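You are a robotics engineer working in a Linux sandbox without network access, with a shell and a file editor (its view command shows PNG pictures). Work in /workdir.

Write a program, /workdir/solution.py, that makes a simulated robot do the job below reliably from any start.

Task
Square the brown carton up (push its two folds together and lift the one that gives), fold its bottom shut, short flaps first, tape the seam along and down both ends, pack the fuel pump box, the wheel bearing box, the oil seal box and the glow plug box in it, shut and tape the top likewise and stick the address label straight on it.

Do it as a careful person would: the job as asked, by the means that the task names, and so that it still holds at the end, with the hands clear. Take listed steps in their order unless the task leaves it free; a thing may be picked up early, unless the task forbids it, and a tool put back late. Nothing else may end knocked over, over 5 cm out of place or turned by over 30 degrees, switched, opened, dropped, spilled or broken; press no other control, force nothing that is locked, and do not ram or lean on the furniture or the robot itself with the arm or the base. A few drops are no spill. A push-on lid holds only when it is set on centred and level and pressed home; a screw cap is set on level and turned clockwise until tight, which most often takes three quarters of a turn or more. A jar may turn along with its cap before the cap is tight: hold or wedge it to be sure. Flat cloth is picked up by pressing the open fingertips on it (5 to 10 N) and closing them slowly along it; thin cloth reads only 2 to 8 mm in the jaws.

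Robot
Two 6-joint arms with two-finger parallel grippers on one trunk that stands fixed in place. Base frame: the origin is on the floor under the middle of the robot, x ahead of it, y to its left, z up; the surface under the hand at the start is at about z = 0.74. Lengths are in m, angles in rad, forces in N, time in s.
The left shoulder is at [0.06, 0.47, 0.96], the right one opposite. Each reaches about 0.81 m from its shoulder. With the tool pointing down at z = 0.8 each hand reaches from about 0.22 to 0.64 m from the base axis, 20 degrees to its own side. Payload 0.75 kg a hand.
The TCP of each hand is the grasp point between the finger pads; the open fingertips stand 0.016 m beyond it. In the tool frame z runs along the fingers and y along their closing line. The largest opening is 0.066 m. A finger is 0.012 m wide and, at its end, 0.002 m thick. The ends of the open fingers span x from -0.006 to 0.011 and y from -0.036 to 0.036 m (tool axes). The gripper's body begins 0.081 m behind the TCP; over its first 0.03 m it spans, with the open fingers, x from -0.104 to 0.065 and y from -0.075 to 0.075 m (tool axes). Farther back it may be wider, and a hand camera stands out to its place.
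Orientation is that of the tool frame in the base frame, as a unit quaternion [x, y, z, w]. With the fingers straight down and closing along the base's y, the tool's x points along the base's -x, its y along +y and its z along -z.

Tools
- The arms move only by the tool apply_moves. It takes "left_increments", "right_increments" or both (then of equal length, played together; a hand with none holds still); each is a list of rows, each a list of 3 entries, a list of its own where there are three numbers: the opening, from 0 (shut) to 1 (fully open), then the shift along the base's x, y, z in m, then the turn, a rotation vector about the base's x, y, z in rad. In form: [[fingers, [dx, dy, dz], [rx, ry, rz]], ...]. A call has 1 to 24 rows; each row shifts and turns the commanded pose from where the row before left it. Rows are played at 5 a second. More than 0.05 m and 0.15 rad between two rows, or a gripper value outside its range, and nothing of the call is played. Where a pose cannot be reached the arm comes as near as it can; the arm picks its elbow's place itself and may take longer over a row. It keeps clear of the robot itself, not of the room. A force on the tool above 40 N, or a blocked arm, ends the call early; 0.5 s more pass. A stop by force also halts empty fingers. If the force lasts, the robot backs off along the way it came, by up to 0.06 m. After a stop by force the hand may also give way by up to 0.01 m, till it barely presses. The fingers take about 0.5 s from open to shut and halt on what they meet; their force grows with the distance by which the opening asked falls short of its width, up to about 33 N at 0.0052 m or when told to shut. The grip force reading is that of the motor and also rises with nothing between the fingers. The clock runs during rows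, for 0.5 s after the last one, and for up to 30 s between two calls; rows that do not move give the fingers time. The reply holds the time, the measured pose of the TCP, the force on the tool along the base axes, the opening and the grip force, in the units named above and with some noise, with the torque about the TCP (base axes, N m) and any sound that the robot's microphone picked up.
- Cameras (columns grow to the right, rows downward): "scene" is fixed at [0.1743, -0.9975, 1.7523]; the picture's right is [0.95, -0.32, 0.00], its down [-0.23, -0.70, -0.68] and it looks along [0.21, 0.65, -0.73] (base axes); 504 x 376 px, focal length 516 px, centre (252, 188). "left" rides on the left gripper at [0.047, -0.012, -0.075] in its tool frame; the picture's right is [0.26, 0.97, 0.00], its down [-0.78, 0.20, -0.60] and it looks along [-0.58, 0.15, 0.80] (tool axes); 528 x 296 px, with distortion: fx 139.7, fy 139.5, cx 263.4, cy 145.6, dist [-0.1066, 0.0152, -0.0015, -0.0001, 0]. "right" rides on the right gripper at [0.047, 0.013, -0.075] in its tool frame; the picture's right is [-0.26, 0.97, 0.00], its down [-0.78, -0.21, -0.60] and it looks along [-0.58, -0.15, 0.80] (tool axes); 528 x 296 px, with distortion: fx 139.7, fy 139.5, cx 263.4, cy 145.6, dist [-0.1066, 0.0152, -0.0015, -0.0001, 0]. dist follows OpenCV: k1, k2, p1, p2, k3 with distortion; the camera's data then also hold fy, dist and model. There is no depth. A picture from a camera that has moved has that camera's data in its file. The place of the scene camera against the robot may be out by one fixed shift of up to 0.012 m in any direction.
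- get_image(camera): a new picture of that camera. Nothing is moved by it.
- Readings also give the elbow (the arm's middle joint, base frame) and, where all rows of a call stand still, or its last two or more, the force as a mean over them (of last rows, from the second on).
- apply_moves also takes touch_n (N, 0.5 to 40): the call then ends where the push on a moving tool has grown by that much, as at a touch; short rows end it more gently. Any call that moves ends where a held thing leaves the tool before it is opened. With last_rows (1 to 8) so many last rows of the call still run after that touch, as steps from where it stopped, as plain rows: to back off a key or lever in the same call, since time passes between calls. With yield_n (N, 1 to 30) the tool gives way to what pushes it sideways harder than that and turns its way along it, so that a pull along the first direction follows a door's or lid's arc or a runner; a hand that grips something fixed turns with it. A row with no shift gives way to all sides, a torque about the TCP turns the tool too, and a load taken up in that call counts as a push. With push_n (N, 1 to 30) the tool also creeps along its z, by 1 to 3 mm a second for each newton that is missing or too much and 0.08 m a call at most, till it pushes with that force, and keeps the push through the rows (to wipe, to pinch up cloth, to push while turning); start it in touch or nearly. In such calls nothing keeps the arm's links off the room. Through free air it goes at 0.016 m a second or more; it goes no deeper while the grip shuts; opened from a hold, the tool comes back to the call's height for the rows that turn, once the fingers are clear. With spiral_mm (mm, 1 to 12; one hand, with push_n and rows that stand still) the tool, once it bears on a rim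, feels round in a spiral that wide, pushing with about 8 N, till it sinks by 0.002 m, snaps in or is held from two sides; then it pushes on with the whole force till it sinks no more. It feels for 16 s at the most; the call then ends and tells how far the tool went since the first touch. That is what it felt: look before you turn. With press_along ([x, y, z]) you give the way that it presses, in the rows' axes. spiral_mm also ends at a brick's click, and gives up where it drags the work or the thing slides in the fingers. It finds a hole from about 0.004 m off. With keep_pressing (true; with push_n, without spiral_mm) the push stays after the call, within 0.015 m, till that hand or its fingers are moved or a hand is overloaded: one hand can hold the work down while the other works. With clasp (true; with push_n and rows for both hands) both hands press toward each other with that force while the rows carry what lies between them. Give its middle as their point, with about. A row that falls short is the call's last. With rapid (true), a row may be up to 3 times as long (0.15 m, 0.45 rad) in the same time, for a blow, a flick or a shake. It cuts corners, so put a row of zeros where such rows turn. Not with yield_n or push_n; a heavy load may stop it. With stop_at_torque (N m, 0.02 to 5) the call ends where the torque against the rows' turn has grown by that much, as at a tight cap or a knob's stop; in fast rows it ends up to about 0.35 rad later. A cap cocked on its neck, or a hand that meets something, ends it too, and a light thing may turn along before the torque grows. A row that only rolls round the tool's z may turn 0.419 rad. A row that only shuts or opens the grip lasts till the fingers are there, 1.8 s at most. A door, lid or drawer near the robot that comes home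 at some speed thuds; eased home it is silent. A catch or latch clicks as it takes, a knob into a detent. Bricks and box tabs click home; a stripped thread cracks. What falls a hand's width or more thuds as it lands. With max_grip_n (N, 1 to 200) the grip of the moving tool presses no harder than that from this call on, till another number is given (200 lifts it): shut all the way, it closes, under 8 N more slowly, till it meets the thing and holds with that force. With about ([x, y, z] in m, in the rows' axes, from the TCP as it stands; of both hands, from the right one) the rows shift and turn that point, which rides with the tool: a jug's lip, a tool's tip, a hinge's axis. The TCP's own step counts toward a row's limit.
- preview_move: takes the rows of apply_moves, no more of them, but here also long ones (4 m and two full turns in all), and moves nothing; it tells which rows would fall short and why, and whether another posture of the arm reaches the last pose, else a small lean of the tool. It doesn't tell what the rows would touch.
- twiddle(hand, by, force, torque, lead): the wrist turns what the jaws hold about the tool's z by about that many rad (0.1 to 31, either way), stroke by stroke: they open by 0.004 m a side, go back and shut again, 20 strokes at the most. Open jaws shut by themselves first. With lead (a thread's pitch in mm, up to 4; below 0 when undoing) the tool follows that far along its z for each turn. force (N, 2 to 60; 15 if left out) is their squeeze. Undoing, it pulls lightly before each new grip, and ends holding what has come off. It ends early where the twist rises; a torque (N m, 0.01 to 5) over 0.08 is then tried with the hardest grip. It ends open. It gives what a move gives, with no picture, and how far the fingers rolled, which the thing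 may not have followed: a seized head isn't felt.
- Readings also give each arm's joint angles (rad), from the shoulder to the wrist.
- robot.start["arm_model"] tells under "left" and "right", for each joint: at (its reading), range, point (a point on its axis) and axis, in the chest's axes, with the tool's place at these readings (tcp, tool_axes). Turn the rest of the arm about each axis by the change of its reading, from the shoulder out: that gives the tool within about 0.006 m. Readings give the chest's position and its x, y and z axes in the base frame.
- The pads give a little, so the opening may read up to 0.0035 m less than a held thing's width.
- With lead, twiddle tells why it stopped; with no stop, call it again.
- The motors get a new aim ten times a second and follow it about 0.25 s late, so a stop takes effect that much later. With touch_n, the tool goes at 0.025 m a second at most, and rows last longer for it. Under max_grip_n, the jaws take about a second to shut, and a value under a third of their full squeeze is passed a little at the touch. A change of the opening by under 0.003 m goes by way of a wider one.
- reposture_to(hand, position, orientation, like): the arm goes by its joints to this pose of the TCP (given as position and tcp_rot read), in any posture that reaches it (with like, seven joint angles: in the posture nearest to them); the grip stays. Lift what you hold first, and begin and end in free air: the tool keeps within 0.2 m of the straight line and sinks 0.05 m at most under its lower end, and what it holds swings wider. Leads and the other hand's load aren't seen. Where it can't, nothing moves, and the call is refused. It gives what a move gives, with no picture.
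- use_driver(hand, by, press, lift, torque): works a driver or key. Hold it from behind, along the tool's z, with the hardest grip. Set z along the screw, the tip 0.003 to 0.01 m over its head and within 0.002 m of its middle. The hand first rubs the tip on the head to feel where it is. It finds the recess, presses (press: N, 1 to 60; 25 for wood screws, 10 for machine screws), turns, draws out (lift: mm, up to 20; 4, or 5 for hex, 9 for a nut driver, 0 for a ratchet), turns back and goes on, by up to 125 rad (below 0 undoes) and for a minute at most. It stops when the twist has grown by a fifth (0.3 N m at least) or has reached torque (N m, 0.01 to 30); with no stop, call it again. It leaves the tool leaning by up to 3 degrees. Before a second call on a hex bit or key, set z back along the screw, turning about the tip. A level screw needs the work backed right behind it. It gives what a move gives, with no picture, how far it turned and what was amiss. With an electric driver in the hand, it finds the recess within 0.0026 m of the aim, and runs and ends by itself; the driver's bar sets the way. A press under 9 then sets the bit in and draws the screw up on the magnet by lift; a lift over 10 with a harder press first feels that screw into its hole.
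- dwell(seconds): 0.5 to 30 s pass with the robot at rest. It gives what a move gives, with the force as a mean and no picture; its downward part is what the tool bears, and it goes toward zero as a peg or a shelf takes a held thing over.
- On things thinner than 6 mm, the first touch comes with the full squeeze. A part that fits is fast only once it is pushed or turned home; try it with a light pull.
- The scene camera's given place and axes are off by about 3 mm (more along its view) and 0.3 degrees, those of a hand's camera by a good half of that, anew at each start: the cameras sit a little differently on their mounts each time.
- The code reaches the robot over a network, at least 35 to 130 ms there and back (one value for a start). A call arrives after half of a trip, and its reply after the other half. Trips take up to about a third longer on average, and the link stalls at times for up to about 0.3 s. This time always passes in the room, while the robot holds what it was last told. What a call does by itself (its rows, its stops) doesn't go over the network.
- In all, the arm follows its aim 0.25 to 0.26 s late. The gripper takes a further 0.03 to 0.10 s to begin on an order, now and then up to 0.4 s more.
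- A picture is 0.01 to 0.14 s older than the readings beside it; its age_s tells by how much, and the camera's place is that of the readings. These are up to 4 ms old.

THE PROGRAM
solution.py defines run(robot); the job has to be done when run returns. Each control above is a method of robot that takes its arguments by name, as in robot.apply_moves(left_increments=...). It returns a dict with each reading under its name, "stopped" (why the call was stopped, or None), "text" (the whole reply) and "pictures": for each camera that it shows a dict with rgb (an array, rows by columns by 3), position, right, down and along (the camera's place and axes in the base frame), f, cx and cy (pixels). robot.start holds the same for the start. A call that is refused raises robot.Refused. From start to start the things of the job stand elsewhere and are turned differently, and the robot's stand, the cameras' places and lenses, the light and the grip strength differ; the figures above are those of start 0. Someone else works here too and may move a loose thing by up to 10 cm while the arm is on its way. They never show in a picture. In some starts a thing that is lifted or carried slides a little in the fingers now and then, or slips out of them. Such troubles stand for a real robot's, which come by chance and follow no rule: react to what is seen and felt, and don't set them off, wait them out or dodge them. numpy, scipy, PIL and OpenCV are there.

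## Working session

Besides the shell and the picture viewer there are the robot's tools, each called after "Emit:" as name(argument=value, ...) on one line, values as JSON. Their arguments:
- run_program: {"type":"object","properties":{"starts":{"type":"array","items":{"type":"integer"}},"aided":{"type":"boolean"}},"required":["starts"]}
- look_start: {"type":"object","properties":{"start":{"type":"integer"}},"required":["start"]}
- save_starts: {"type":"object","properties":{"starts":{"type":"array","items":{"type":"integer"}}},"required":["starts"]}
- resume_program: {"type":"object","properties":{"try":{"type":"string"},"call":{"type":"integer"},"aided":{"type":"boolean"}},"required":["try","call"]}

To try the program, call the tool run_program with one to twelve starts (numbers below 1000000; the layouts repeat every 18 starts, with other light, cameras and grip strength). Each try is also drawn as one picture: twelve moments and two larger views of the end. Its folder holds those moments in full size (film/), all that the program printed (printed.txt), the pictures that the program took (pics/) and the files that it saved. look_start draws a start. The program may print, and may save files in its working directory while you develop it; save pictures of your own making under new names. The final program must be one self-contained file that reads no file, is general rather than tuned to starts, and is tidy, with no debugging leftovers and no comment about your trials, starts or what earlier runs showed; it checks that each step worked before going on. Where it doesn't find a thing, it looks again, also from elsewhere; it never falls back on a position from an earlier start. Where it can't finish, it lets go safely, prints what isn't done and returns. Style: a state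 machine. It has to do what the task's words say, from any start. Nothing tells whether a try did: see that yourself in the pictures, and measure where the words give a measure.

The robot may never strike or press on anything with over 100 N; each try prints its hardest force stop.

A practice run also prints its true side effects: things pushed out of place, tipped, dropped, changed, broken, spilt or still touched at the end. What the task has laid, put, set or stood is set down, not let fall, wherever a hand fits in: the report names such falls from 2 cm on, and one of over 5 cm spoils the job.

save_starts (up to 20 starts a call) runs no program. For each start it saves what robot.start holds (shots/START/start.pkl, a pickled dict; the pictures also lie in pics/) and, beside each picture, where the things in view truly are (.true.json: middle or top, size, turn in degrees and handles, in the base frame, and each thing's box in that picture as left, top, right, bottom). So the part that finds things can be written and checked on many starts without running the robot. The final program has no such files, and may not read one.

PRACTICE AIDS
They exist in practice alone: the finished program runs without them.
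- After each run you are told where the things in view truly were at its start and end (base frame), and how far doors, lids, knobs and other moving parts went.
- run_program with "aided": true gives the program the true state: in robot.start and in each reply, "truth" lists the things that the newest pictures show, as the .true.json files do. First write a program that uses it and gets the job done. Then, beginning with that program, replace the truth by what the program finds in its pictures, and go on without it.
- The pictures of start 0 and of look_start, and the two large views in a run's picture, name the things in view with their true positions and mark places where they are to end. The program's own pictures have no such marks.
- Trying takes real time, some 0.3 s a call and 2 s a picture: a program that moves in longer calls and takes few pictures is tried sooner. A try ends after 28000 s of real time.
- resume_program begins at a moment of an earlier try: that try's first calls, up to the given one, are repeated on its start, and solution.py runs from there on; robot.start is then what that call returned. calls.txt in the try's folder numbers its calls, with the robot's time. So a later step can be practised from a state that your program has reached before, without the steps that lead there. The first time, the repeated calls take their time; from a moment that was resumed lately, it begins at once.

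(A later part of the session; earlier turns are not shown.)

```bash
cd /workdir; cat src/40_things.py; cat src/30_vision.py
```

```text
# ---------------------------------------------------------------- the things of the job

BENCH = 0.74
WOOD = vec(1.39, 1, 0.67)                            # the bench's red and blue against its green
BOXES = {"fuel pump box": ("red", (0.085, 0.052, 0.04)),
         "wheel bearing box": ("blue", (0.056, 0.056, 0.024)),
         "oil seal box": ("green", (0.052, 0.052, 0.032)),
         "glow plug box": ("yellow", (0.095, 0.028, 0.028))}
BITE = 0.015                                         # how far the fingertips reach down a box's sides


def block_faces(frame, size):
    sides = (axes(frame) * size).T
    corner = place(frame) - sides.sum(0) / 2
    return np.array([(corner + sides[i] * k, sides[i - 1], sides[i - 2]) for i in range(3) for k in (0, 1)])


def block_edges(frame, size):
    sides = (axes(frame) * size).T
    corner = place(frame) - sides.sum(0) / 2
    return np.array([corner + sides[i - 1] * j + sides[i - 2] * k + np.outer((0, 1), sides[i])
                     for i in range(3) for j in (0, 1) for k in (0, 1)])


def distance_to(blocks):
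    """A function that gives for points how far they are from the nearest block."""
    views, halves = np.array([inv(b[0]) for b in blocks]), np.array([b[1] / 2 for b in blocks])

    def distance(points):
        over = np.abs(np.einsum("bij,nj->nbi", views[:, :3, :3], points) + views[:, :3, 3]) - halves
        return (norm(np.maximum(over, 0), axis=2) + np.minimum(over.max(2), 0)).min(1)

    return distance


def outline(corners):
    return np.stack([corners, np.roll(corners, -1, 0)], 1)


def circle(centre, radius, count=14):
    return outline(np.array([centre + heading(360 * k / count) * radius for k in range(count)]))


def patch(width, depth, centre=(0, 0), count=4):
    """Points all over a rectangle."""
    share = (np.arange(count) + 0.5) / count - 0.5
    return np.array([(a * width, b * depth) for a in share for b in share]) + centre


def border(width, depth, centre=(0, 0), count=5):
    """Points along the sides of a rectangle."""
    share = np.linspace(-0.5, 0.5, count)
    return np.array([(a * width, b * depth) for a in share for b in share if 0.5 in (abs(a), abs(b))]) + centre


class Thing(Unknown):
    """Something that stands on a level surface: its numbers are x, y and its turn.

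    parts: middle and size of the blocks that cover it.
    probes: colour, height, points and weight of the spots by which it is recognised."""
    symmetry, parts, probes = 360, (), ()

    def __init__(self, name):
        super().__init__(np.zeros(3))
        self.name, self.floor, self.found = name, BENCH, False

    def frame(self):
        return pose((*self.x[:2], self.floor), yawed(self.x[2]))

    def put(self, frame):
        self.x = vec(*place(frame)[:2], azimuth(frame[:3, 0]))

    def blocks(self):
        return [(self.frame() @ pose(centre), vec(*size)) for centre, size in self.parts]

    def edges(self):
        return np.concatenate([block_edges(*block) for block in self.blocks()])

    def faces(self):
        return np.concatenate([block_faces(*block) for block in self.blocks()])

    def likeness(self, shots, others):
        """From 0 to 1, how well the colours suit its present place."""
        match = 0
        for colour, height, points, weight in self.probes:
            points = apply(self.frame(), level(points, height))[None]
            match += weight * top_view(shots, colour, points, screened(shots, points, others)).mean()
        return np.clip(match, 0, 1)


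class Box(Thing):
    def __init__(self, name):
        super().__init__(name)
        self.lay(BOXES[name][1])

    def lay(self, size):
        """Sets the face on which it lies: its size along x, across the grip and upward."""
        colour = BOXES[self.name][0]
        self.size, self.parts = vec(*size), [((0, 0, size[2] / 2), size)]
        self.symmetry = 90 if size[0] == size[1] else 180
        self.probes = [(colour, size[2] * 0.7, patch(*size[:2]), 1.3),
                       (colour, size[2] * 0.7, border(size[0] + 0.024, size[1] + 0.024), -1.0)]

    def ways_to_lie(self):
        long, wide, high = BOXES[self.name][1]
        return [(long, wide, high), (high, wide, long)] + [(long, high, wide)] * (long > wide > high)

    def top(self):
        return self.floor + self.size[2]

    def grips(self, tilts, rolls, offsets=(0,)):
        """Frames of a hand that holds it across, in its own axes."""
        return [tip_at(heading(turn) * offset + Z * (self.size[2] - BITE), leaning(turn, tilt, roll))
                for tilt, turn, roll, offset in product(tilts, range(0, 360, self.symmetry), rolls, offsets)]


class FlatCarton(Thing):
    """x runs from the fold of the upper short wall to the other fold, y toward the top flaps."""
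    parts = [((0, 0, 0.0045), (0.367, 0.2516, 0.009))]
    probes = [("tan", 0.008, np.vstack([patch(0.33, 0.2), border(0.35, 0.23, count=8)]), 1.0),
              ("tan", 0.008, border(0.4, 0.28, count=8), -1.0)]

    def edges(self):
        top = outline(np.array([(-0.1835, -0.1258, 0.0065), (0.184, -0.1258, 0.014),
                                (0.184, 0.1258, 0.014), (-0.1835, 0.1258, 0.0065)]))
        slots = [[(x, k * 0.052, 0.01), (x, k * 0.123, 0.01)] for x in (-0.0375, -0.0313) for k in (1, -1)]
        return apply(self.frame(), np.concatenate([top, top * FLAT, slots]))

    def faces(self):
        return block_faces(self.frame() @ pose(Z * 0.003), vec(0.367, 0.25, 0.006))


class Feeder(Thing):
    """The label on its feeder. The origin lies under the label's middle; its free edge is at -y."""
    LABEL = vec(0.076, 0.114)
    HEIGHT = 0.075
    parts = [((0, 0.03, 0.036), (0.119, 0.106, 0.072)), ((0, 0, HEIGHT), (*LABEL, 0.001))]
    probes = [("white", HEIGHT, patch(*LABEL), 1.0), ("white", HEIGHT, border(0.1, 0.14), -1.0),
              ("dark", 0.07, np.vstack([patch(0.01, 0.06, (x, 0)) for x in (-0.05, 0.05)]), 0.3)]

    def edges(self):
        label = np.array([(i, j, 0) for i, j in ((1, 1), (1, -1), (-1, -1), (-1, 1))]) * (*self.LABEL, 0) / 2
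        casing = np.delete(block_edges(*self.blocks()[0]), 2, 0)
        return np.concatenate([casing, apply(self.frame(), outline(label + Z * self.HEIGHT))])


class Label(Thing):
    """The label where it lies flat."""
    symmetry, parts = 180, [((0, 0, 0), (*Feeder.LABEL, 0.001))]
    probes = [("white", 0.0, patch(*Feeder.LABEL), 1.3), ("white", 0.0, border(0.096, 0.134), -1.0)]
    CORNERS = level(np.array([(1, 1), (1, -1), (-1, -1), (-1, 1)]) * Feeder.LABEL / 2, 0)

    def edges(self):
        return apply(self.frame(), outline(self.CORNERS))


class HeldLabel(Label):
    """The label in the jaws. Its numbers: a shift across and along the fingers, a turn between them, its droop."""
    PINCH = 0.012                                    # how far the fingertips reach over its edge

    def __init__(self, arm):
        super().__init__("address label")
        self.arm, self.x = arm, vec(0, 0, 0, 10)

    def slip(self):
        """The frame that the tool would have if the label lay as it was meant to, in the tool's axes."""
        return pose((self.x[0], 0, self.x[1] + FINGERTIP), spin(Y * rad(self.x[2]))) @ pose(Z * -FINGERTIP)

    def frame(self):
        return (self.arm.frame @ self.slip() @ pose(Z * FINGERTIP, spin(X * rad(90 + self.x[3])))
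                @ pose(Y * (Feeder.LABEL[1] / 2 - self.PINCH)))


class Leaflet(Thing):
    """A sheet that leans back toward +y."""
    parts = [((0, 0.0126 * k, 0.022 + 0.044 * k), (0.42, 0.193 - 0.0252 * k, 0.044)) for k in range(6)]
    SHEET = np.array([(-0.21, -0.0965, 0), (0.21, -0.0965, 0), (0.21, 0.055, 0.262), (-0.21, 0.055, 0.262)])
    probes = [("white", 0.015, patch(0.41, 0, (0, -0.089), 6), 0.5),
              ("white", 0.13, patch(0.41, 0, (0, -0.021), 6), 0.5),
              ("brown", 0.0, patch(0.41, 0.02, (0, -0.115), 6), 0.5),
              ("white", 0.03, np.array([(-0.24, -0.08), (0.24, -0.08)]), -0.4)]

    def edges(self):
        return apply(self.frame(), outline(self.SHEET))

    def faces(self):
        a, b, _, d = apply(self.frame(), self.SHEET)
        return np.array([(a, b - a, d - a)])


class Gun(Thing):
    """The tape gun on its side: x runs to its nose, and the roller stands out toward -y."""
    HANDLE, ROLL, ROLLER = vec(-0.0865, -0.017, 0.029), vec(0.0378, 0.009, 0.029), vec(0.142, -0.051, 0.029)
    parts = [(HANDLE, (0.129, 0.0215, 0.031)), (ROLL, (0.11, 0.11, 0.05)),
             ((0.125, -0.035, 0.029), (0.058, 0.056, 0.056))]
    probes = [("red", 0.04, patch(0.12, 0.014, HANDLE[:2]), 0.5),
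              ("red", 0.054, patch(0.04, 0.04, ROLL[:2]), 0.4),
              ("orange", 0.053, circle(ROLL, 0.047)[:, 0, :2], 0.4),
              ("red", 0.04, border(0.15, 0.06, HANDLE[:2]), -0.4)]

    def edges(self):
        rings = [circle(self.ROLL + Z * 0.024, 0.055), circle(self.ROLL + Z * 0.024, 0.0377)]
        return np.concatenate([block_edges(*self.blocks()[0]), apply(self.frame(), np.concatenate(rings))])

    def faces(self):
        core = block_faces(self.frame() @ pose(self.ROLL), vec(0.085, 0.085, 0.046))
        return np.concatenate([block_faces(*self.blocks()[0]), core])


class HeldGun(Gun):
    """The tape gun in the jaws. Its numbers are a shift of the grip and a turn about it."""
    GRIP = vec(-0.048, -0.017, 0.029)

    def __init__(self, arm, slant):
        super().__init__("tape gun")
        self.arm, self.x = arm, vec(0, 0, 0, 0, slant + 5, 0)

    def hold(self):
        """Its frame in the tool's axes."""
        return pose(axes=spin(X * np.pi)) @ pose(self.x[:3], spin(rad(self.x[3:]))) @ pose(-self.GRIP)

    def frame(self):
        return self.arm.frame @ self.hold()

    def edges(self):
        return np.concatenate([super().edges(), apply(self.frame(), circle(self.ROLL - Z * 0.024, 0.055))])


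LEFT, NEAR, RIGHT, FAR = range(4)
UPPER, LOWER = 0, 1
LENGTH, WIDTH, CARD, FLAP = 0.22, 0.15, 0.0035, 0.076
HINGES = vec(0.0505, 0.047, 0.0505, 0.047)
TOP = HINGES[LEFT] + CARD / 2                        # from the carton's middle to the outside of its shut flaps


class Carton(Unknown):
    """The carton as four hinged walls with eight flaps.

    Its x runs along the LEFT wall toward the NEAR one, its z toward the UPPER flaps.
    Numbers: a shift and a turn of its frame, the angle between LEFT and FAR, the flaps' angles."""
    name, floor = "carton", None

    def __init__(self, base, corner):
        super().__init__(np.r_[np.zeros(6), corner, np.zeros(8)])
        self.base, self.hanging = base, True

    def anchor(self):
        """What its shift and turn refer to: the rim of the flap by which it hangs, else its middle."""
        if not self.hanging:
            return np.eye(4)
        hinge = heading(self.x[6]) * WIDTH / 2 + Y * CARD / 2 + Z * HINGES[RIGHT]
        return pose(hinge, spin(X * rad(self.flaps[UPPER, RIGHT]))) @ pose(Z * FLAP)

    def frame(self):
        return self.base @ pose(self.x[:3], spin(rad(self.x[3:6]))) @ inv(self.anchor())

    def put(self, frame):
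        self.base, self.x[:6] = frame @ self.anchor(), 0

    @property
    def flaps(self):
        return self.x[7:].reshape(2, 4)

    def walls(self):
        """For each wall its middle, its direction, its outward normal and its length."""
        frame, slant = self.frame(), heading(self.x[6])
        along = np.array([X, slant, -X, -slant]) @ axes(frame).T
        out = np.cross(along, frame[:3, 2])
        lengths = vec(LENGTH, WIDTH, LENGTH, WIDTH)
        middles = place(frame) + np.roll(along * lengths[:, None], 1, 0) / 2 + out * CARD / 2
        return middles, along, out, lengths

    def flap_point(self, wall, reach=FLAP, along=0.0, angle=None, end=UPPER):
        middles, directions, out, _ = self.walls()
        up = self.frame()[:3, 2] * (1 - 2 * end)
        angle = rad(self.flaps[end, wall] if angle is None else angle)
        return (middles[wall] + directions[wall] * along + up * HINGES[wall]
                + (up * np.cos(angle) - out[wall] * np.sin(angle)) * reach)

    def near(self, wall, inward, height, along=0.0):
        """A point given from the middle of an UPPER flap's hinge."""
        _, directions, out, _ = self.walls()
        return self.flap_point(wall, 0) - out[wall] * inward + Z * height + directions[wall] * along

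    def faces(self):
        middles, along, out, lengths = self.walls()
        up, angles = self.frame()[:3, 2], rad(self.flaps)[..., None]
        full, narrow = along * (lengths[:, None] + CARD), along * (lengths[:, None] - 0.004)
        faces = [np.stack([middles - full / 2 - np.outer(HINGES, up), full, np.outer(HINGES, up) * 2], 1)]
        for end, way in enumerate((up, -up)):
            reach = (way * np.cos(angles[end]) - out * np.sin(angles[end])) * FLAP
            faces.append(np.stack([middles - narrow / 2 + np.outer(HINGES, way), narrow, reach], 1))
        return np.concatenate(faces)

    def edges(self):
        """Four wall corners, then for each flap its hinge, its two sides and its rim."""
        corner, a, b = self.faces().swapaxes(0, 1)
        sides = [(corner, corner + a), (corner, corner + b), (corner + a, corner + a + b), (corner + b, corner + a + b)]
        sides = np.array(sides).transpose(2, 0, 1, 3)
        return np.concatenate([sides[:4, 1], sides[4:].reshape(-1, 2, 3)])

    def blocks(self):
        corner, a, b = self.faces().swapaxes(0, 1)
        frames = [pose(c + (p + q) / 2, np.column_stack([unit(p), unit(q), unit(np.cross(p, q))]))
                  for c, p, q in zip(corner, a, b)]
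        return [(frame, vec(norm(p), norm(q), 0.008)) for frame, p, q in zip(frames, a, b)]


def screened(shots, grid, things):
    """For each picture, the points of a grid that the carton hides."""
    faces = [thing.faces() for thing in things if isinstance(thing, Carton)]
    return np.array([hidden(place(shot.frame()), grid.reshape(-1, 3), faces[0]).reshape(grid.shape[:-1]) if faces
                     else np.zeros(grid.shape[:-1], bool) for shot in shots])


def top_view(shots, colour, grid, unseen):
    """How much of a colour the pictures show at each point of a grid."""
    values, seen = np.array([shot.look_at(shot.colour(colour), grid) for shot in shots], np.float32).swapaxes(0, 1)
    seen *= ~unseen
    return ((values * seen).sum(0) + 0.05) / (seen.sum(0) + 0.2)


def white_balance(shots):
    """Gains that give the bench its usual colour in the pictures of one camera."""
    grid = level(patch(0.4, 0.7, (0.52, -0.25), 30), BENCH)[None]
    colours = np.vstack([values[seen] for values, seen in (shot.look_at(shot.smooth, grid) for shot in shots)]) + 1
    darker = colours[colours.sum(1) <= np.median(colours.sum(1))]
    return np.clip(WOOD / np.median(darker / darker[:, 1:2], 0), 0.7, 1.4)


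def bench_edge(shots):
    """The x of the bench's near edge."""
    x, y = np.meshgrid(np.arange(0.12, 0.4, 0.003), np.linspace(-0.5, 0.15, 60))
    grid = np.dstack([x, y, np.full_like(x, BENCH)])
    values, seen = np.array([shot.look_at(shot.colour("brown"), grid) for shot in shots], float).swapaxes(0, 1)
< truncated lines 336-387 >
...      trials.append((box.quality, size, box.floor, box.x.copy()))
        log('   fallen',box.name,size,box.floor,'%.2f'%box.quality,mm(box.x[:2]),box.x[2]) #DEV
    box.quality, size, box.floor, box.x = max(trials, key=first)
    box.lay(size)
    return box.quality > 0.33


def calibrate(rig, things, shots):
    """Finds the things, and with them the errors of the joints' readings and of the cameras' mounts."""
    for camera, gains in rig.gains.items():
        gains[:] = white_balance([shot for shot in shots if (shot.side or "scene") == camera])
    log('   gains',*[fm(g,2) for g in rig.gains.values()]) #DEV
    carton, scene = things[0], [shot for shot in shots if not shot.side]
    hands = [shot for shot in shots if shot.side]
    carton.found = locate(carton, scene) or locate(carton, hands)
    if not carton.found:
        raise Trouble("the flat carton is not in sight")
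    carton.believe(vec(0.012, 0.012, 1))
    for arm in rig.arms:
        fit([carton], [shot for shot in hands if shot.side == arm.side], [carton, arm.offsets], (26, 12))
    plays, offsets = [shot.play for shot in hands], [arm.offsets for arm in rig.arms]
    fit([carton], hands, [carton, *offsets], (14,))
    fit([carton], scene, [rig.mounts["scene"]], (14,))
    for thing in things[1:]:
        thing.found = locate(thing, shots, [other for other in things if other.found and other is not thing])
    known = [thing for thing in things if thing.found]
    for thing in known:
        thing.believe(vec(0.02, 0.02, 5))
    fit(known, shots, [*known, *offsets], (8,))
    for _ in range(3):
        fit(known, shots, [*known, *offsets, *plays, *rig.mounts.values()], ())


# ---------------------------------------------------------------- fitting shapes to pictures

class Unknown:
    """Numbers to be estimated, with what is believed of them beforehand."""

    def __init__(self, value, spread=0.0):
        self.x = np.array(value, float)
        self.believe(spread)

    def believe(self, spread):
        self.mean, self.spread = self.x.copy(), np.broadcast_to(spread, self.x.shape).astype(float)


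@lru_cache
def pixel_rays(lens, width, height):
    """Unit rays, in the camera's axes, of every second pixel."""
    fx, fy, cx, cy, k1, k2 = lens[:6]
    x, y = np.meshgrid((np.arange(0, width, 2) + 0.5 - cx) / fx, (np.arange(0, height, 2) + 0.5 - cy) / fy)
    true, seen = np.linspace(0, 3, 300), np.hypot(x, y) + 1e-9
    scale = np.interp(seen, true * (1 + k1 * true ** 2 + k2 * true ** 4), true) / seen
    rays = np.dstack([x * scale, y * scale, np.ones_like(x)])
    return (rays / norm(rays, axis=2, keepdims=True)).astype(np.float32)


class Shot:
    """One picture. Its camera's frame follows the calibration."""

    def __init__(self, picture, mount, gains, balls, arm=None):
        self.rgb = np.asarray(picture["rgb"], np.uint8)
        self.size = vec(*self.rgb.shape[1::-1])
        self.given = pose(picture["position"], np.column_stack([picture[k] for k in ("right", "down", "along")]))
        self.lens = (picture["f"], picture.get("fy", picture["f"]), picture["cx"], picture["cy"],
                     *picture.get("dist", [0] * 5)[:4])
        self.mount, self.gains, self.side = mount, gains, arm and arm.side
        self.unknowns = [mount]
        if arm:
            self.q, self.offsets, self.play = arm.read_q, arm.offsets, Unknown(np.zeros(6), JOINT_PLAY)
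            self.given = inv(forward(arm.side, self.q)) @ self.given
            self.unknowns += [self.offsets, self.play]
        image = self.rgb.astype(np.float32)
        self.smooth = cv2.GaussianBlur(image, (0, 0), 0.6)
        self.level = cv2.GaussianBlur(image.mean(2), (0, 0), 2.5) + 25
        self.robot, self.matches = self.robot_depth(balls), {}

    @cached_property
    def hsv(self):
        """Its colours with the camera's cast taken out."""
        image = self.smooth * self.gains
        image = np.where(self.smooth > 248, image.max(2, keepdims=True), image)
        return cv2.cvtColor((image / 255).astype(np.float32), cv2.COLOR_RGB2HSV)

    def frame(self):
        frame = self.given @ pose(self.mount.x[:3], spin(self.mount.x[3:]))
        return forward(self.side, self.q + self.offsets.x + self.play.x) @ frame if self.side else frame

    def pixels(self, local):
        """Pixels of points that are given in the camera's axes."""
        fx, fy, cx, cy, k1, k2, p1, p2 = self.lens
        depth = np.maximum(local[..., 2], 1e-4)
        x, y = local[..., 0] / depth, local[..., 1] / depth
        r2 = np.minimum(x * x + y * y, 30)
        gain = 1 + k1 * r2 + k2 * r2 * r2
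        return np.stack([(x * gain + 2 * p1 * x * y + p2 * (r2 + 2 * x * x)) * fx + cx,
                         (y * gain + 2 * p2 * x * y + p1 * (r2 + 2 * y * y)) * fy + cy], -1)

    def project(self, points):
        return self.pixels(apply(inv(self.frame()), points))

    @staticmethod
    def sample(image, pixels):
        grid = np.asarray(pixels, np.float32).reshape(-1, pixels.shape[-2], 2)
        values = cv2.remap(image, grid, None, cv2.INTER_LINEAR, borderMode=cv2.BORDER_REPLICATE)
        return values.reshape(pixels.shape[:-1] + image.shape[2:])

    def robot_depth(self, balls):
        """For each pixel, how far away the robot is if that is what it shows."""
        rays = pixel_rays(self.lens, *self.size)
        depth = np.full(rays.shape[:2], 9.0, np.float32)
        for centre, radius in zip(apply(inv(self.frame()), balls[:, :3]), balls[:, 3]):
            distance = norm(centre)
            if distance > radius * 1.05:
                cone = min(np.arcsin(radius / distance) * 1.5 + 0.03, 1.5)
                hit = rays @ (centre / distance).astype(np.float32) > np.cos(cone)
                depth[hit] = np.minimum(depth[hit], distance)
        depth = cv2.resize(depth, self.rgb.shape[1::-1], interpolation=cv2.INTER_NEAREST)
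        colourful = np.ptp(self.smooth, axis=2) > 24
        grey = ((self.smooth.max(2) < 115) & ~colourful).astype(np.uint8)
        grey = cv2.dilate(cv2.morphologyEx(grey, cv2.MORPH_OPEN, np.ones((3, 3))), np.ones((7, 7)))
        return np.where(grey > 0, depth, np.float32(9))

    def shows(self, local, pixels):
        """Whether points lie in the picture and in front of the robot."""
        inside = (pixels > 2).all(-1) & (pixels < self.size - 3).all(-1) & (local[..., 2] > 0.015)
        return inside & (self.sample(self.robot, pixels) > norm(local, axis=-1))

    def colour(self, name):
        """From 0 to 1, how well each pixel matches a named colour."""
        if name not in self.matches:
            match = 1.0
            for channel, (low, high, soft) in enumerate(COLOURS[name]):
                off = self.hsv[..., channel] - (low + high) / 2
                off = wrap(off) if channel == 0 else off
                match = match * np.clip(((high - low) / 2 - np.abs(off)) / soft + 0.5, 0, 1)
            self.matches[name] = match.astype(np.float32)
        return self.matches[name]

    def look_at(self, image, points):
        """An image's values at points of the room, and which of the points can be seen."""
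        local = apply(inv(self.frame()), points)
        pixels = self.pixels(local)
        return self.sample(image, pixels), self.shows(local, pixels)


JOINT_PLAY = rad(vec(0.12, 0.1, 0.12, 0.3, 0.3, 0.25))
ANY_HUE = (-400, 400, 1)
COLOURS = {"red": ((-15, 12, 5), (0.33, 2, 0.15), (0.2, 2, 0.1)),
           "orange": ((20, 40, 4), (0.72, 2, 0.08), (0.45, 2, 0.15)),
           "yellow": ((38, 68, 4), (0.45, 2, 0.15), (0.35, 2, 0.15)),
           "green": ((80, 175, 15), (0.17, 2, 0.1), (0.15, 2, 0.08)),
           "blue": ((200, 255, 10), (0.25, 2, 0.15), (0.22, 2, 0.1)),
           "tan": ((28, 46, 4), (0.2, 0.68, 0.08), (0.5, 2, 0.2)),
           "brown": ((12, 46, 5), (0.3, 0.85, 0.1), (0.15, 2, 0.1)),
           "white": (ANY_HUE, (-1, 0.2, 0.08), (0.6, 2, 0.15)),
           "dark": (ANY_HUE, (-1, 2, 0.1), (-1, 0.33, 0.12))}


def hidden(eye, points, faces):
    """Which points lie behind one of the faces (each a corner and two sides)."""
    corner, a, b = faces[:, 0], faces[:, 1], faces[:, 2]
    normal, rays = np.cross(a, b), points - eye
    depth = ((corner - eye) * normal).sum(1) / (rays @ normal.T + 1e-15)
    behind = (depth > 0) & (depth < 1 - 0.004 / norm(rays, axis=1, keepdims=True))
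    for dual in (np.cross(b, normal), np.cross(normal, a)):
        dual = dual / (normal * normal).sum(1, keepdims=True)
        share = ((eye - corner) * dual).sum(1) + depth * (rays @ dual.T)
        behind &= (share > 0) & (share < 1)
    return behind.any(1)


def slopes(function, unknowns, free):
    """The derivatives of a function by all free numbers; it depends on the given unknowns only."""
    value = function()
    result = np.zeros((len(free),) + value.shape)
    for row, (unknown, index) in enumerate(free):
        if unknown in unknowns:
            unknown.x[index] += 1e-5
            result[row] = (function() - value) / 1e-5
            unknown.x[index] -= 1e-5
    return value, result


class Evidence:
    """The contrast across each visible piece of edge, and how the free numbers move that piece.

    Steps of the free numbers are counted in units of their spread."""
    PITCH = 0.5

    def __init__(self, things, shots, unknowns, reach, others=()):
        self.free = [(u, i) for u in unknowns for i in np.flatnonzero(u.spread)]
        self.spread = vec(*[u.spread[i] for u, i in self.free])
        self.start = vec(*[u.x[i] - u.mean[i] for u, i in self.free]) / self.spread
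        self.offsets = np.arange(-reach, reach + 0.01, self.PITCH)
        shapes = [slopes(thing.edges, [thing], self.free) for thing in things]
        edges, motion = np.concatenate([s[0] for s in shapes]), np.concatenate([s[1] for s in shapes], 1)
        faces = np.concatenate([thing.faces() for thing in (*things, *others)])
        parts = [self.measure(shot, edges, motion, faces) for shot in shots]
        self.shot = np.repeat(np.arange(len(shots)), [len(part[0]) for part in parts])
        self.edge, self.pixels, self.slope, self.contrast = (np.concatenate(p) for p in zip(*parts))
        self.slope *= self.spread

    def measure(self, shot, edges, motion, faces):
        view, swing = slopes(lambda: inv(shot.frame()), shot.unknowns, self.free)
        share = np.linspace(0, 1, 61)[1::2]
        points = edges[:, None, 0] + share[:, None] * (edges[:, None, 1] - edges[:, None, 0])
        local = apply(view, points)
        pixels = shot.pixels(local)
        run = np.cumsum(norm(np.gradient(pixels, axis=1), axis=2), 1) / 3.5 + 0.5
        edge, at = np.nonzero((np.diff(np.floor(run), axis=1, prepend=0) > 0) & shot.shows(local, pixels))
        seen = ~hidden(place(shot.frame()), points[edge, at], faces)
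        edge, at = edge[seen], at[seen]
        points, local, pixels = points[edge, at], local[edge, at], pixels[edge, at]
        if not len(edge):
            return edge, pixels, np.zeros((0, len(self.free))), np.zeros((0, len(self.offsets)))
        lens = np.stack([shot.pixels(local + d * 1e-5) - pixels for d in (X, Y, Z)], -1) / 1e-5
        along = np.einsum("nij,nj->ni", lens, (edges[edge, 1] - edges[edge, 0]) @ axes(view).T)
        along /= norm(along, axis=1, keepdims=True) + 1e-12
        across = along[:, ::-1] * [-1, 1]
        weight = share[at, None]
        moves = (motion[:, edge, 0] * (1 - weight) + motion[:, edge, 1] * weight) @ axes(view).T
        moves += np.einsum("fij,nj->fni", swing[:, :3, :3], points) + swing[:, None, :3, 3]
        slope = np.einsum("ni,nij,fnj->nf", across, lens, moves, optimize=True)
        steps = np.arange(self.offsets[0] - 1, self.offsets[-1] + 1.01, self.PITCH)
        line = pixels[:, None] + across[:, None] * steps[:, None]
        profile = sum(shot.sample(shot.smooth, line + along[:, None] * k) for k in (-3, -1, 1, 3)) / 4
        change, line = profile[:, 4:] - profile[:, :-4], line[:, 2:-2]
        tint = change - change.mean(2, keepdims=True)
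        contrast = (norm(change, axis=2) + 2 * norm(tint, axis=2)) / shot.sample(shot.level, line)
        around = cv2.blur(contrast, (15, 1), borderType=cv2.BORDER_REFLECT)
        contrast = contrast ** 2 / (contrast ** 2 + (0.08 + 1.2 * around) ** 2)
        return edge, pixels, slope, np.where(shot.shows(local[:, None], line), contrast, 0.2)

    def score(self, steps, contrast):
        index = np.rint(steps @ self.slope.T / self.PITCH).astype(int) + len(self.offsets) // 2
        values = contrast[np.arange(len(contrast)), np.clip(index, 0, len(self.offsets) - 1)]
        return values.sum(1) - 1.5 * ((self.start + steps) ** 2).sum(1)

    def search(self, width):
        """The best step that a random search finds."""
        random, count = np.random.default_rng(0), len(self.free)
        contrast = cv2.GaussianBlur(cv2.dilate(self.contrast, np.ones((1, 3))), (7, 1), 1.5)
        contrast[:, [0, -1]] = 0.15
        steps = random.normal(size=(3000, count)) * width * random.random((3000, 1)) ** 0.5
        steps[0] = 0
        for _ in range(14):
            best = steps[np.argsort(-self.score(steps, contrast))[:25]]
            noise = random.normal(size=(600, count)) * width * 0.05 ** random.random((600, 1))
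            noise *= random.random((600, count)) < random.uniform(0.1, 0.8, (600, 1))
            steps = np.vstack([best, np.repeat(best, 24, 0) + noise])
        return best[0]

    def polish(self, step):
        """The step that lays the edges on the nearest ridges of contrast."""
        ridges = self.contrast ** 4
        for blur in np.geomspace(1.5, 0.7, 10):
            near = ridges * np.exp(-0.5 * ((self.offsets - (self.slope @ step)[:, None]) / blur) ** 2)
            total = near.sum(1) + 1e-9
            weighted = self.slope.T * (0.5 * total / (total + 0.1))
            step = np.linalg.solve(weighted @ self.slope + np.eye(len(step)),
                                   weighted @ (near @ self.offsets / total) - self.start)
        return step

    def take(self, step):
        for (unknown, index), change in zip(self.free, step * self.spread):
            unknown.x[index] += change

    def support(self):
        """For each piece of edge, the contrast right at it."""
        return self.contrast[:, np.abs(self.offsets) < 0.9].max(1)

    def quality(self):
        return self.support().sum() / (len(self.edge) + 5)


def fit(things, shots, unknowns, reaches=(16, 8), others=()):
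    """Adjusts the unknowns till the things' edges lie on those in the pictures."""
    for stage, reach in enumerate((*reaches, 5)):
        evidence = Evidence(things, shots, unknowns, reach, others)
        if len(evidence.edge):
            step = evidence.search(0.4 ** stage) if stage < len(reaches) else np.zeros(len(evidence.free))
            evidence.take(evidence.polish(step))
    return Evidence(things, shots, [], 5, others)
```

```bash
cd /workdir; cat src/50_motion.py; cat src/10_geometry.py
```

```text
# ---------------------------------------------------------------- moving

STIFFNESS = vec(115, 240, 240, 75, 150, 30)          # N m / rad
FRICTION = rad(vec(0.27, 0.62, 0.45, 0.22, 0.25, 0.25))
UNBORNE = (4.9, 4.0, 3.0)                            # weight that sags elbow, wrist and tool
STAND = (pose((-0.11, 0, 0.6)), vec(0.56, 1.4, 0.47))


class Arm:
    """One arm, in true coordinates: its readings corrected by the calibration."""

    def __init__(self, rig, side):
        self.rig, self.side = rig, side
        self.offsets = Unknown(np.zeros(6), rad(vec(1.2, 0.6, 0.6, 2.5, 1.8, 1.8)))
        self.trend, self.trim, self.friction = np.zeros(6), np.zeros(6), FRICTION
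        self.grip = 1.0
        self.short = False                           # a move has fallen short, so the command is not known
        self.cargo = np.zeros((0, 4))                # balls that cover what is held, tool axes
        self.loads = {}                              # name: (force on the hand, point in tool axes)

    def read(self, reply):
        self.read_q = np.delete(reply[self.side + "_joint angles"], 2)
        self.width = reply[self.side + "_gripper_width"]
        self.force, self.torque = (np.array(reply[self.side + name]) for name in ("_contact_force", "_torque"))

    def rest(self):
        """Takes the place where the arm is as its aim."""
        self.aim_q, self.command = self.q, forward(self.side, self.read_q)
        self.loads.pop("press", None)

    @property
    def q(self):
        return self.read_q + self.offsets.x

    @property
    def frame(self):
        return forward(self.side, self.q)

    @property
    def aim(self):
        return forward(self.side, self.aim_q)

    def lag(self, direction):
        """How far the hand stays behind its aim."""
        return (place(self.aim) - place(self.frame)) @ direction

    def astray(self):
        shift, swing = difference(self.frame, self.aim)
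        return norm(shift) > 0.025 or norm(swing) > 0.12

    def take(self, points, radius):
        """Notes that the hand now carries something that balls round these points cover."""
        self.cargo = np.column_stack([apply(inv(self.frame), points), np.full(len(points), radius)])

    def release(self, opening):
        self.cargo, self.loads = self.cargo[:0], {}
        self.fingers(opening)

    def balls(self, q, width=None):
        held = np.column_stack([apply(forward(self.side, q), self.cargo[:, :3]), self.cargo[:, 3]])
        return np.vstack([body(self.side, q, self.width if width is None else width), held])

    def order(self, q):
        """The command under which the soft joints come to rest at these angles."""
        self.trend = np.clip(self.trend + (q - self.aim_q) / rad(0.25), -1, 1)
        self.aim_q = q
        tool, points, lines = chain(self.side, q)
        forces = [(-Z * weight, point, joints)
                  for weight, point, joints in zip(UNBORNE, (points[2], points[3], place(tool)), (2, 3, 6))]
        forces += [(force, apply(tool, point), 6) for force, point in self.loads.values()]
        torque = sum((lines * np.cross(point - points, force)).sum(1) * (np.arange(6) < joints)
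                     for force, point, joints in forces)
        return forward(self.side, q - self.offsets.x - torque / STIFFNESS + self.friction * self.trend + self.trim)

    def move(self, *frames, speed=0.1):
        self.rig.move({self: frames}, speed)

    def shift(self, shift, speed=0.1):
        self.move(shifted(self.aim, shift), speed=speed)

    def fingers(self, opening):
        self.grip = opening
        self.rig.play({self: [self.aim_q] * 2})

    def settle(self, along=None, tolerance=0.0012):
        """Trims the command till the arm is where it is meant to be, or so along one free direction."""
        force = self.force
        for _ in range(4):
            shift, swing = difference(self.frame, self.aim)
            if along is not None:
                shift, swing = along * (shift @ along), np.zeros(3)
            if norm(shift) < tolerance and norm(swing) < 0.015 or norm(self.force - force) > 15 or self.short:
                return
            _, points, lines = chain(self.side, self.q)
            rates = np.vstack([np.cross(lines, place(self.frame) - points).T, lines.T * 0.1])
            error = np.linalg.solve(rates.T @ rates + 1e-4 * np.eye(6), rates.T @ np.r_[shift, swing * 0.1])
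            error = np.clip(0.85 * error, -0.02, 0.02)
            self.trend = np.where(error * self.trend < -rad(0.12), -self.trend * 0.6, self.trend)
            friction = np.clip(self.friction + 0.4 * error * self.trend, 0.5 * FRICTION, 1.6 * FRICTION)
            self.trim += error - (friction - self.friction) * self.trend
            self.friction = friction
            self.rig.play({self: [self.aim_q]})

    def feel(self, direction, limit, force=4.0, step=0.003):
        """Steps on till something pushes back; tells whether it did."""
        self.shift(direction * step)
        free, lag = min(-self.force @ direction, 3.0), self.lag(direction)
        for _ in range(int(limit / step)):
            if -self.force @ direction > free + force or self.lag(direction) > lag + 0.012:
                return True
            self.shift(direction * step)
        return False

    def touch(self, direction, limit, what, force=4.0):
        if not self.feel(direction, limit, force):
            raise Trouble(f"the {self.side} hand did not meet {what}")

    def straddle(self, frame, height, what):
        """Lowers the open fingers round something; if one lands on its top, tries a little to either side."""
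        for aside in (0, 0.003, -0.003):
            self.move(raised(frame, height) @ pose(Y * aside))
            self.settle()
            self.move(frame @ pose(Y * aside), speed=0.05)
            log('   straddle',what,aside,'%.1f'%(self.lag(-Z)*1000)) #DEV
            if self.lag(-Z) < 0.008 or self.short:
                self.settle()
                return
        raise Trouble(f"the {self.side} hand does not get round {what}")

    def press(self, force, point=None, aim=None):
        """From now on the hand pushes with this force where it is aimed, with its fingertips or another point."""
        self.rig.send({self: self.pressing(force, point, aim)})

    def pressing(self, force, point=None, aim=None):
        """The commands that build up a push."""
        before, tips = self.loads.get("press", (np.zeros(3), Z * FINGERTIP))
        goal = self.aim_q if aim is None else posture_near(self.side, aim, self.aim_q)
        frames = []
        for push, q in list(zip(np.linspace(before, -force, 4), np.linspace(self.aim_q, goal, 4)))[1:]:
            self.loads["press"] = (push, tips if point is None else point)
            frames.append(self.order(q))
        return frames

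    def let_up(self, shift):
        """Ends a push and moves away."""
        if "press" in self.loads:
            self.press(np.zeros(3))
            del self.loads["press"]
        self.shift(shift)

    def check_down(self, what):
        """Checks that a push has brought the hand as low as it was aimed."""
        log('   down?',self.side,what,mm(place(self.frame)-place(self.aim))) #DEV
        if self.lag(-Z) > 0.014:
            raise Trouble(f"{what} does not go down")

    def back_off(self):
        """Draws the hand back from wherever a step has left it. It keeps hold only of what it carries."""
        self.loads.pop("press", None)
        self.trim, self.short = np.zeros(6), False
        self.rig.play({self: [self.q]})
        if not len(self.cargo) or self.width < 0.0006:
            self.release(min(self.width / OPENING + 0.25, 1.0))
        back = Z * 0.03 if len(self.cargo) else -self.aim[:3, 2] * 0.03 + Z * 0.01
        for shift in (back, back, Z * 0.04):
            with suppress(Trouble):
                self.shift(shift, speed=0.06)
        self.reposture(self.aim_q)

    def posture_for(self, frames, wrist=0):
        """The best posture in which to begin straight moves through the frames, and its merit.

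        wrist: the side to which the wrist has to bend, if that matters; a load keeps it on its side."""
        wrist = wrist or self.aim_q[4] * len(self.cargo)

        def merit(q):
            flip = q[4] * self.aim_q[4] < 0
            room = leeway_along(self.side, q, frames[1:]) if q[4] * wrist >= 0 else -1
            return room if room < 0.03 else 1 + min(room, 0.3) - 0.01 * np.abs(q - self.aim_q).sum() - 0.05 * flip

        return max(((q, merit(q)) for q in postures(self.side, frames[0])), key=lambda c: c[1], default=(None, -1))

    def gap_to_stand(self, frame):
        """As the robot reckons it, from its own readings."""
        balls = body(self.side, posture_near(self.side, frame, self.aim_q) - self.offsets.x, self.grip * OPENING)
        return (distance_to([STAND])(balls[:, :3]) - balls[:, 3]).min()

    def choose(self, plans):
        """Of several lists of frames, the one that the arm reaches best with room round its hand."""
        gaps = self.surroundings()

        def merit(frames):
            q, merit = self.posture_for(frames)
            if merit < 1:
                return merit - 9
            gap = min(gaps(posture_near(self.side, frame, q))[0][:BULK].min() for frame in frames)
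            return merit + 20 * min(gap, 0.02)

        return max(plans, key=merit)

    def ease(self, thing, width):
        """A function that rates, up to 1, how well the hand can come down to a frame at a thing."""
        gaps = self.surroundings(thing)

        def rating(frame):
            found = [postures(self.side, step)[:1] for step in (frame, raised(frame, 0.07))]
            free = min(leeway(q[0]) if q and q[0][4] > 0 else 0.0 for q in found) / 0.3
            if free < 0.2:
                return 0.0
            gap = gaps(found[0][0], width)[0]
            return min(free, gap[:BULK].min() / 0.025, gap[BULK:].min() / 0.008, 1.0)

        return rating

    def travel(self, *frames, wrist=0):
        """Goes round all obstacles to the first frame, ready to pass through the others."""
        goal, merit = self.posture_for(frames, wrist)
        if merit < 0.03:
            raise Trouble(f"the {self.side} arm does not reach {place(frames[0]).round(2)}")
        self.trim, self.friction = np.zeros(6), FRICTION
        if self.short:
            self.reposture(self.aim_q)
        pace = 0.6 if len(self.cargo) else 1.0
        for q in self.route(self.aim_q, goal):
            shift = norm(place(forward(self.side, q)) - place(self.aim))
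            count = int(max(shift / 0.035, np.abs(q - self.aim_q).max() / 0.11) / pace) + 2
            line = np.linspace(self.aim_q, q, count)
            while len(line) > 1:
                bent = np.abs(line[:, 4]) > 0.13                 # a straight wrist is passed by the joints
                if bent[0] and bent[1]:
                    count = np.cumprod(bent).sum()
                    self.rig.play({self: line[1:count]})
                else:
                    count = min(np.cumprod(~bent[1:]).sum() + 2, 10, len(line))
                    self.reposture(line[count - 1])
                line = line[count - 1:]

    def reposture(self, q):
        self.command, self.short = self.order(q), False
        self.rig.call([self], self.rig.robot.reposture_to, hand=self.side, position=place(self.command).tolist(),
                      orientation=Rotation.from_matrix(axes(self.command)).as_quat().tolist(),
                      like=np.insert(q - self.offsets.x, 2, 0).tolist())

    def surroundings(self, *ignored):
        """A function that gives, for a posture, the gap round each ball of the arm."""
        distance = distance_to([STAND] + self.rig.obstacles(*ignored))
        other = self.rig.left if self is self.rig.right else self.rig.right
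        theirs = other.balls(other.q)

        def gaps(q, width=None):
            places, radii = np.hsplit(self.balls(q, width), [3])
            arm = (norm(places[:, None] - theirs[:, :3], axis=2) - theirs[:, 3]).min(1) - 0.01
            return np.min([distance(places), arm, places[:, 2] - BENCH], 0) - radii[:, 0], places

        return gaps

    def route(self, start, goal, margin=0.035):
        """Postures between which straight moves of the joints keep clear of everything."""
        gaps = self.surroundings()
        ends = [gaps(start), gaps(goal)]

        def clear(q):
            gap, places = gaps(q)
            needed = np.min([np.minimum(g.min() + 0.2 * norm(places - p, axis=1), g + 0.02) for g, p in ends], 0)
            return (gap > np.minimum(needed, margin) - 0.004).all()

        def joined(a, b):
            line = np.linspace(a, b, int((np.abs(b - a) * vec(50, 50, 40, 15, 20, 12)).max()) + 3)
            return all(clear(q) for q in line[np.argsort(np.arange(len(line)) % 6, kind="stable")])

        def length(*path):
            return norm(np.diff(path, axis=0) * vec(3, 3, 2, 1, 1, 0.6), axis=1).sum()

        if joined(start, goal):
            return [goal]
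        random, pools = np.random.default_rng(0), ([start], [goal])
        for spread in (0.15, 0.25, 0.35, 0.5, 0.7, 0.9):
            for pool, a, b in zip(pools, (start, goal), (goal, start)):
                for _ in range(40):
                    q = a + (b - a) * random.random() ** 2 * 0.7
                    q += (random.normal(size=6) * vec(0.7, 0.7, 0.7, 1, 1, 1) - vec(0, 0.6, 0.3, 0, 0, 0)) * spread
                    if leeway(q) > 0.13 and q[4] * a[4] > 0 and joined(a, q):
                        pool.append(q)
            pairs = sorted(((a, b) for a in pools[0] for b in pools[1]), key=lambda p: length(start, *p, goal))
            for a, b in pairs[:100] + pairs[100::len(pairs) // 150 + 1]:
                if joined(a, b):
                    return [q for q in (a, b) if q is not start and q is not goal] + [goal]
        if margin > 0.02:
            return self.route(start, goal, margin - 0.01)
        raise Trouble(f"no free way for the {self.side} arm")


class Rig:
    """The robot: two arms and three cameras."""

    def __init__(self, robot, obstacles):
        self.robot, self.obstacles = robot, obstacles
        self.left, self.right = self.arms = Arm(self, "left"), Arm(self, "right")
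        self.mounts = {"scene": Unknown(np.zeros(6), vec(0.007, 0.007, 0.008, 0.005, 0.005, 0.005)),
                       "left": Unknown(np.zeros(6), vec(0.0012, 0.0012, 0.002, 0.003, 0.003, 0.003)),
                       "right": Unknown(np.zeros(6), vec(0.0012, 0.0012, 0.002, 0.003, 0.003, 0.003))}
        self.gains = {camera: np.ones(3) for camera in self.mounts}
        self.sounds = [] #DEV
        self.read(robot.start)
        for arm in self.arms:
            arm.rest()

    def read(self, reply):
        for arm in self.arms:
            arm.read(reply)
        self.sounds += re.findall(r"\w+", " ".join(re.findall(r"heard: (.*)", reply["text"]))) #DEV

    def shot(self, camera, picture=None):
        picture = picture or self.robot.get_image(camera=camera)["pictures"][camera]
        balls = np.vstack([body(arm.side, arm.q, arm.width) for arm in self.arms])
        return Shot(picture, self.mounts[camera], self.gains[camera], balls, getattr(self, camera, None))

    def move(self, paths, speed=0.1):
        """Straight moves through frames; the hands pass their frames in step."""
        joints = {arm: [arm.aim_q] for arm in paths}
        for frames in zip(*paths.values()):
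            lasts = [forward(arm.side, joints[arm][-1]) for arm in paths]
            count = max(len(between(a, b, speed / 5, min(speed, 0.12))) for a, b in zip(lasts, frames))
            for arm, last, frame in zip(paths, lasts, frames):
                shift, swing = difference(last, frame)
                for share in np.arange(1, count + 1) / count:
                    step = pose(place(last) + shift * share, spin(swing * share) @ axes(last))
                    q = posture_near(arm.side, step, joints[arm][-1])
                    if q is None or (q < LIMITS[0]).any() or (q > LIMITS[1]).any():
                        raise Trouble(f"the {arm.side} arm does not reach {place(step).round(2)}")
                    joints[arm].append(q)
        self.play({arm: line[1:] for arm, line in joints.items()})

    def play(self, joints):
        self.send({arm: [arm.order(q) for q in line] for arm, line in joints.items()})

    def send(self, commands):
        rows = {arm.side + "_increments": [] for arm in commands}
        for frames in zip(*commands.values()):
            steps = [difference(arm.command, frame) for arm, frame in zip(commands, frames)]
            count = int(max(max(norm(shift) / 0.049, norm(swing) / 0.148) for shift, swing in steps)) + 1
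            for arm, frame, (shift, swing), line in zip(commands, frames, steps, rows.values()):
                line += [[float(arm.grip), (shift / count).tolist(), (swing / count).tolist()]] * count
                arm.command = frame
        for start in range(0, len(line), 24):
            self.call(commands, self.robot.apply_moves, **{name: line[start:start + 24] for name, line in rows.items()})

    def call(self, arms, control, **arguments):
        """Gives the robot an order that moves some arms, and checks that it was carried out in full."""
        try:
            reply = control(**arguments)
            self.read(reply)
            for arm in arms:
                arm.short |= f"{arm.side} hand out of reach" in reply["text"]
            fault = reply["stopped"] or any(arm.short and arm.astray() for arm in arms) and "out of reach"
        except self.robot.Refused as refusal:
            fault = f"refused: {refusal}"
        if fault:
            for arm in arms:
                arm.rest()
            raise Trouble(f"a move was cut short ({fault})")

"""Sets up, packs, tapes and labels a carton with two arms.

The program is a state machine (class Job, at the end). It rests on three layers: a model
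of the arms, a fit of simple shapes to the edges in the pictures, and moves that make up
for the arms' sag and friction. Lengths are in m, forces in N, and named angles in degrees.
"""
import re #DEV
from collections import Counter
from contextlib import suppress
from functools import cached_property, lru_cache
from itertools import product

import cv2
import numpy as np
from scipy.spatial.transform import Rotation


class Trouble(Exception):
    """A step did not work."""


# ---------------------------------------------------------------- geometry

X, Y, Z = np.eye(3)
FLAT = np.array([1.0, 1.0, 0.0])
rad, deg, norm, inv = np.radians, np.degrees, np.linalg.norm, np.linalg.inv


def vec(*values):
    return np.array(values, float)


def first(items):
    return items[0]


def level(points, height):
    return np.column_stack([points, np.full(len(points), height)])


def unit(v):
    return np.asarray(v, float) / norm(v)


def wrap(angle, period=360.0):
    return (angle + period / 2) % period - period / 2


def heading(angle):
    return vec(np.cos(rad(angle)), np.sin(rad(angle)), 0)


def azimuth(v):
    return deg(np.arctan2(v[1], v[0]))


def spin(rotvec):
    return cv2.Rodrigues(np.asarray(rotvec, float))[0]


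def rotvec(matrix):
    return Rotation.from_matrix(matrix).as_rotvec()


def yawed(angle):
    return spin(Z * rad(angle))


def pose(place=(0, 0, 0), axes=np.eye(3)):
    matrix = np.eye(4)
    matrix[:3, :3], matrix[:3, 3] = axes, place
    return matrix


def place(frame):
    return frame[:3, 3].copy()


def axes(frame):
    return frame[:3, :3].copy()


def shifted(frame, shift):
    return pose(place(frame) + shift, axes(frame))


def turned(frame, turn, centre):
    """The frame after a turn (a matrix) about a point."""
    return pose(centre + turn @ (place(frame) - centre), turn @ axes(frame))


def apply(frame, points):
    return np.asarray(points, float) @ frame[:3, :3].T + frame[:3, 3]


def difference(start, end):
    """Shift and rotation vector that lead from one frame to another."""
    return place(end) - place(start), rotvec(axes(end) @ axes(start).T)


def between(start, end, step, turn):
    """Evenly spaced frames that lead to the end, the start left out."""
    shift, swing = difference(start, end)
    count = int(np.ceil(max(norm(shift) / step, norm(swing) / turn, 1e-9)))
    return [pose(place(start) + shift * k / count, spin(swing * k / count) @ axes(start))
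            for k in range(1, count + 1)]


def pointing(fingers, closing):
    """Tool axes from the direction of the fingers and, roughly, their closing line."""
    z = unit(fingers)
    y = unit(closing - z * (closing @ z))
    return np.column_stack([np.cross(y, z), y, z])


def leaning(toward, tilt, roll=0.0):
    """Tool axes with the fingers swung out of the vertical toward an azimuth."""
    return yawed(toward) @ spin(-Y * rad(tilt)) @ np.diag([-1.0, 1, -1]) @ yawed(roll)


def facing(tool, camera_side):
    """The same grip, rolled by half a turn if that brings the camera to the given side."""
    return tool if tool[:, 0] @ camera_side > 0 else tool @ yawed(180)
```

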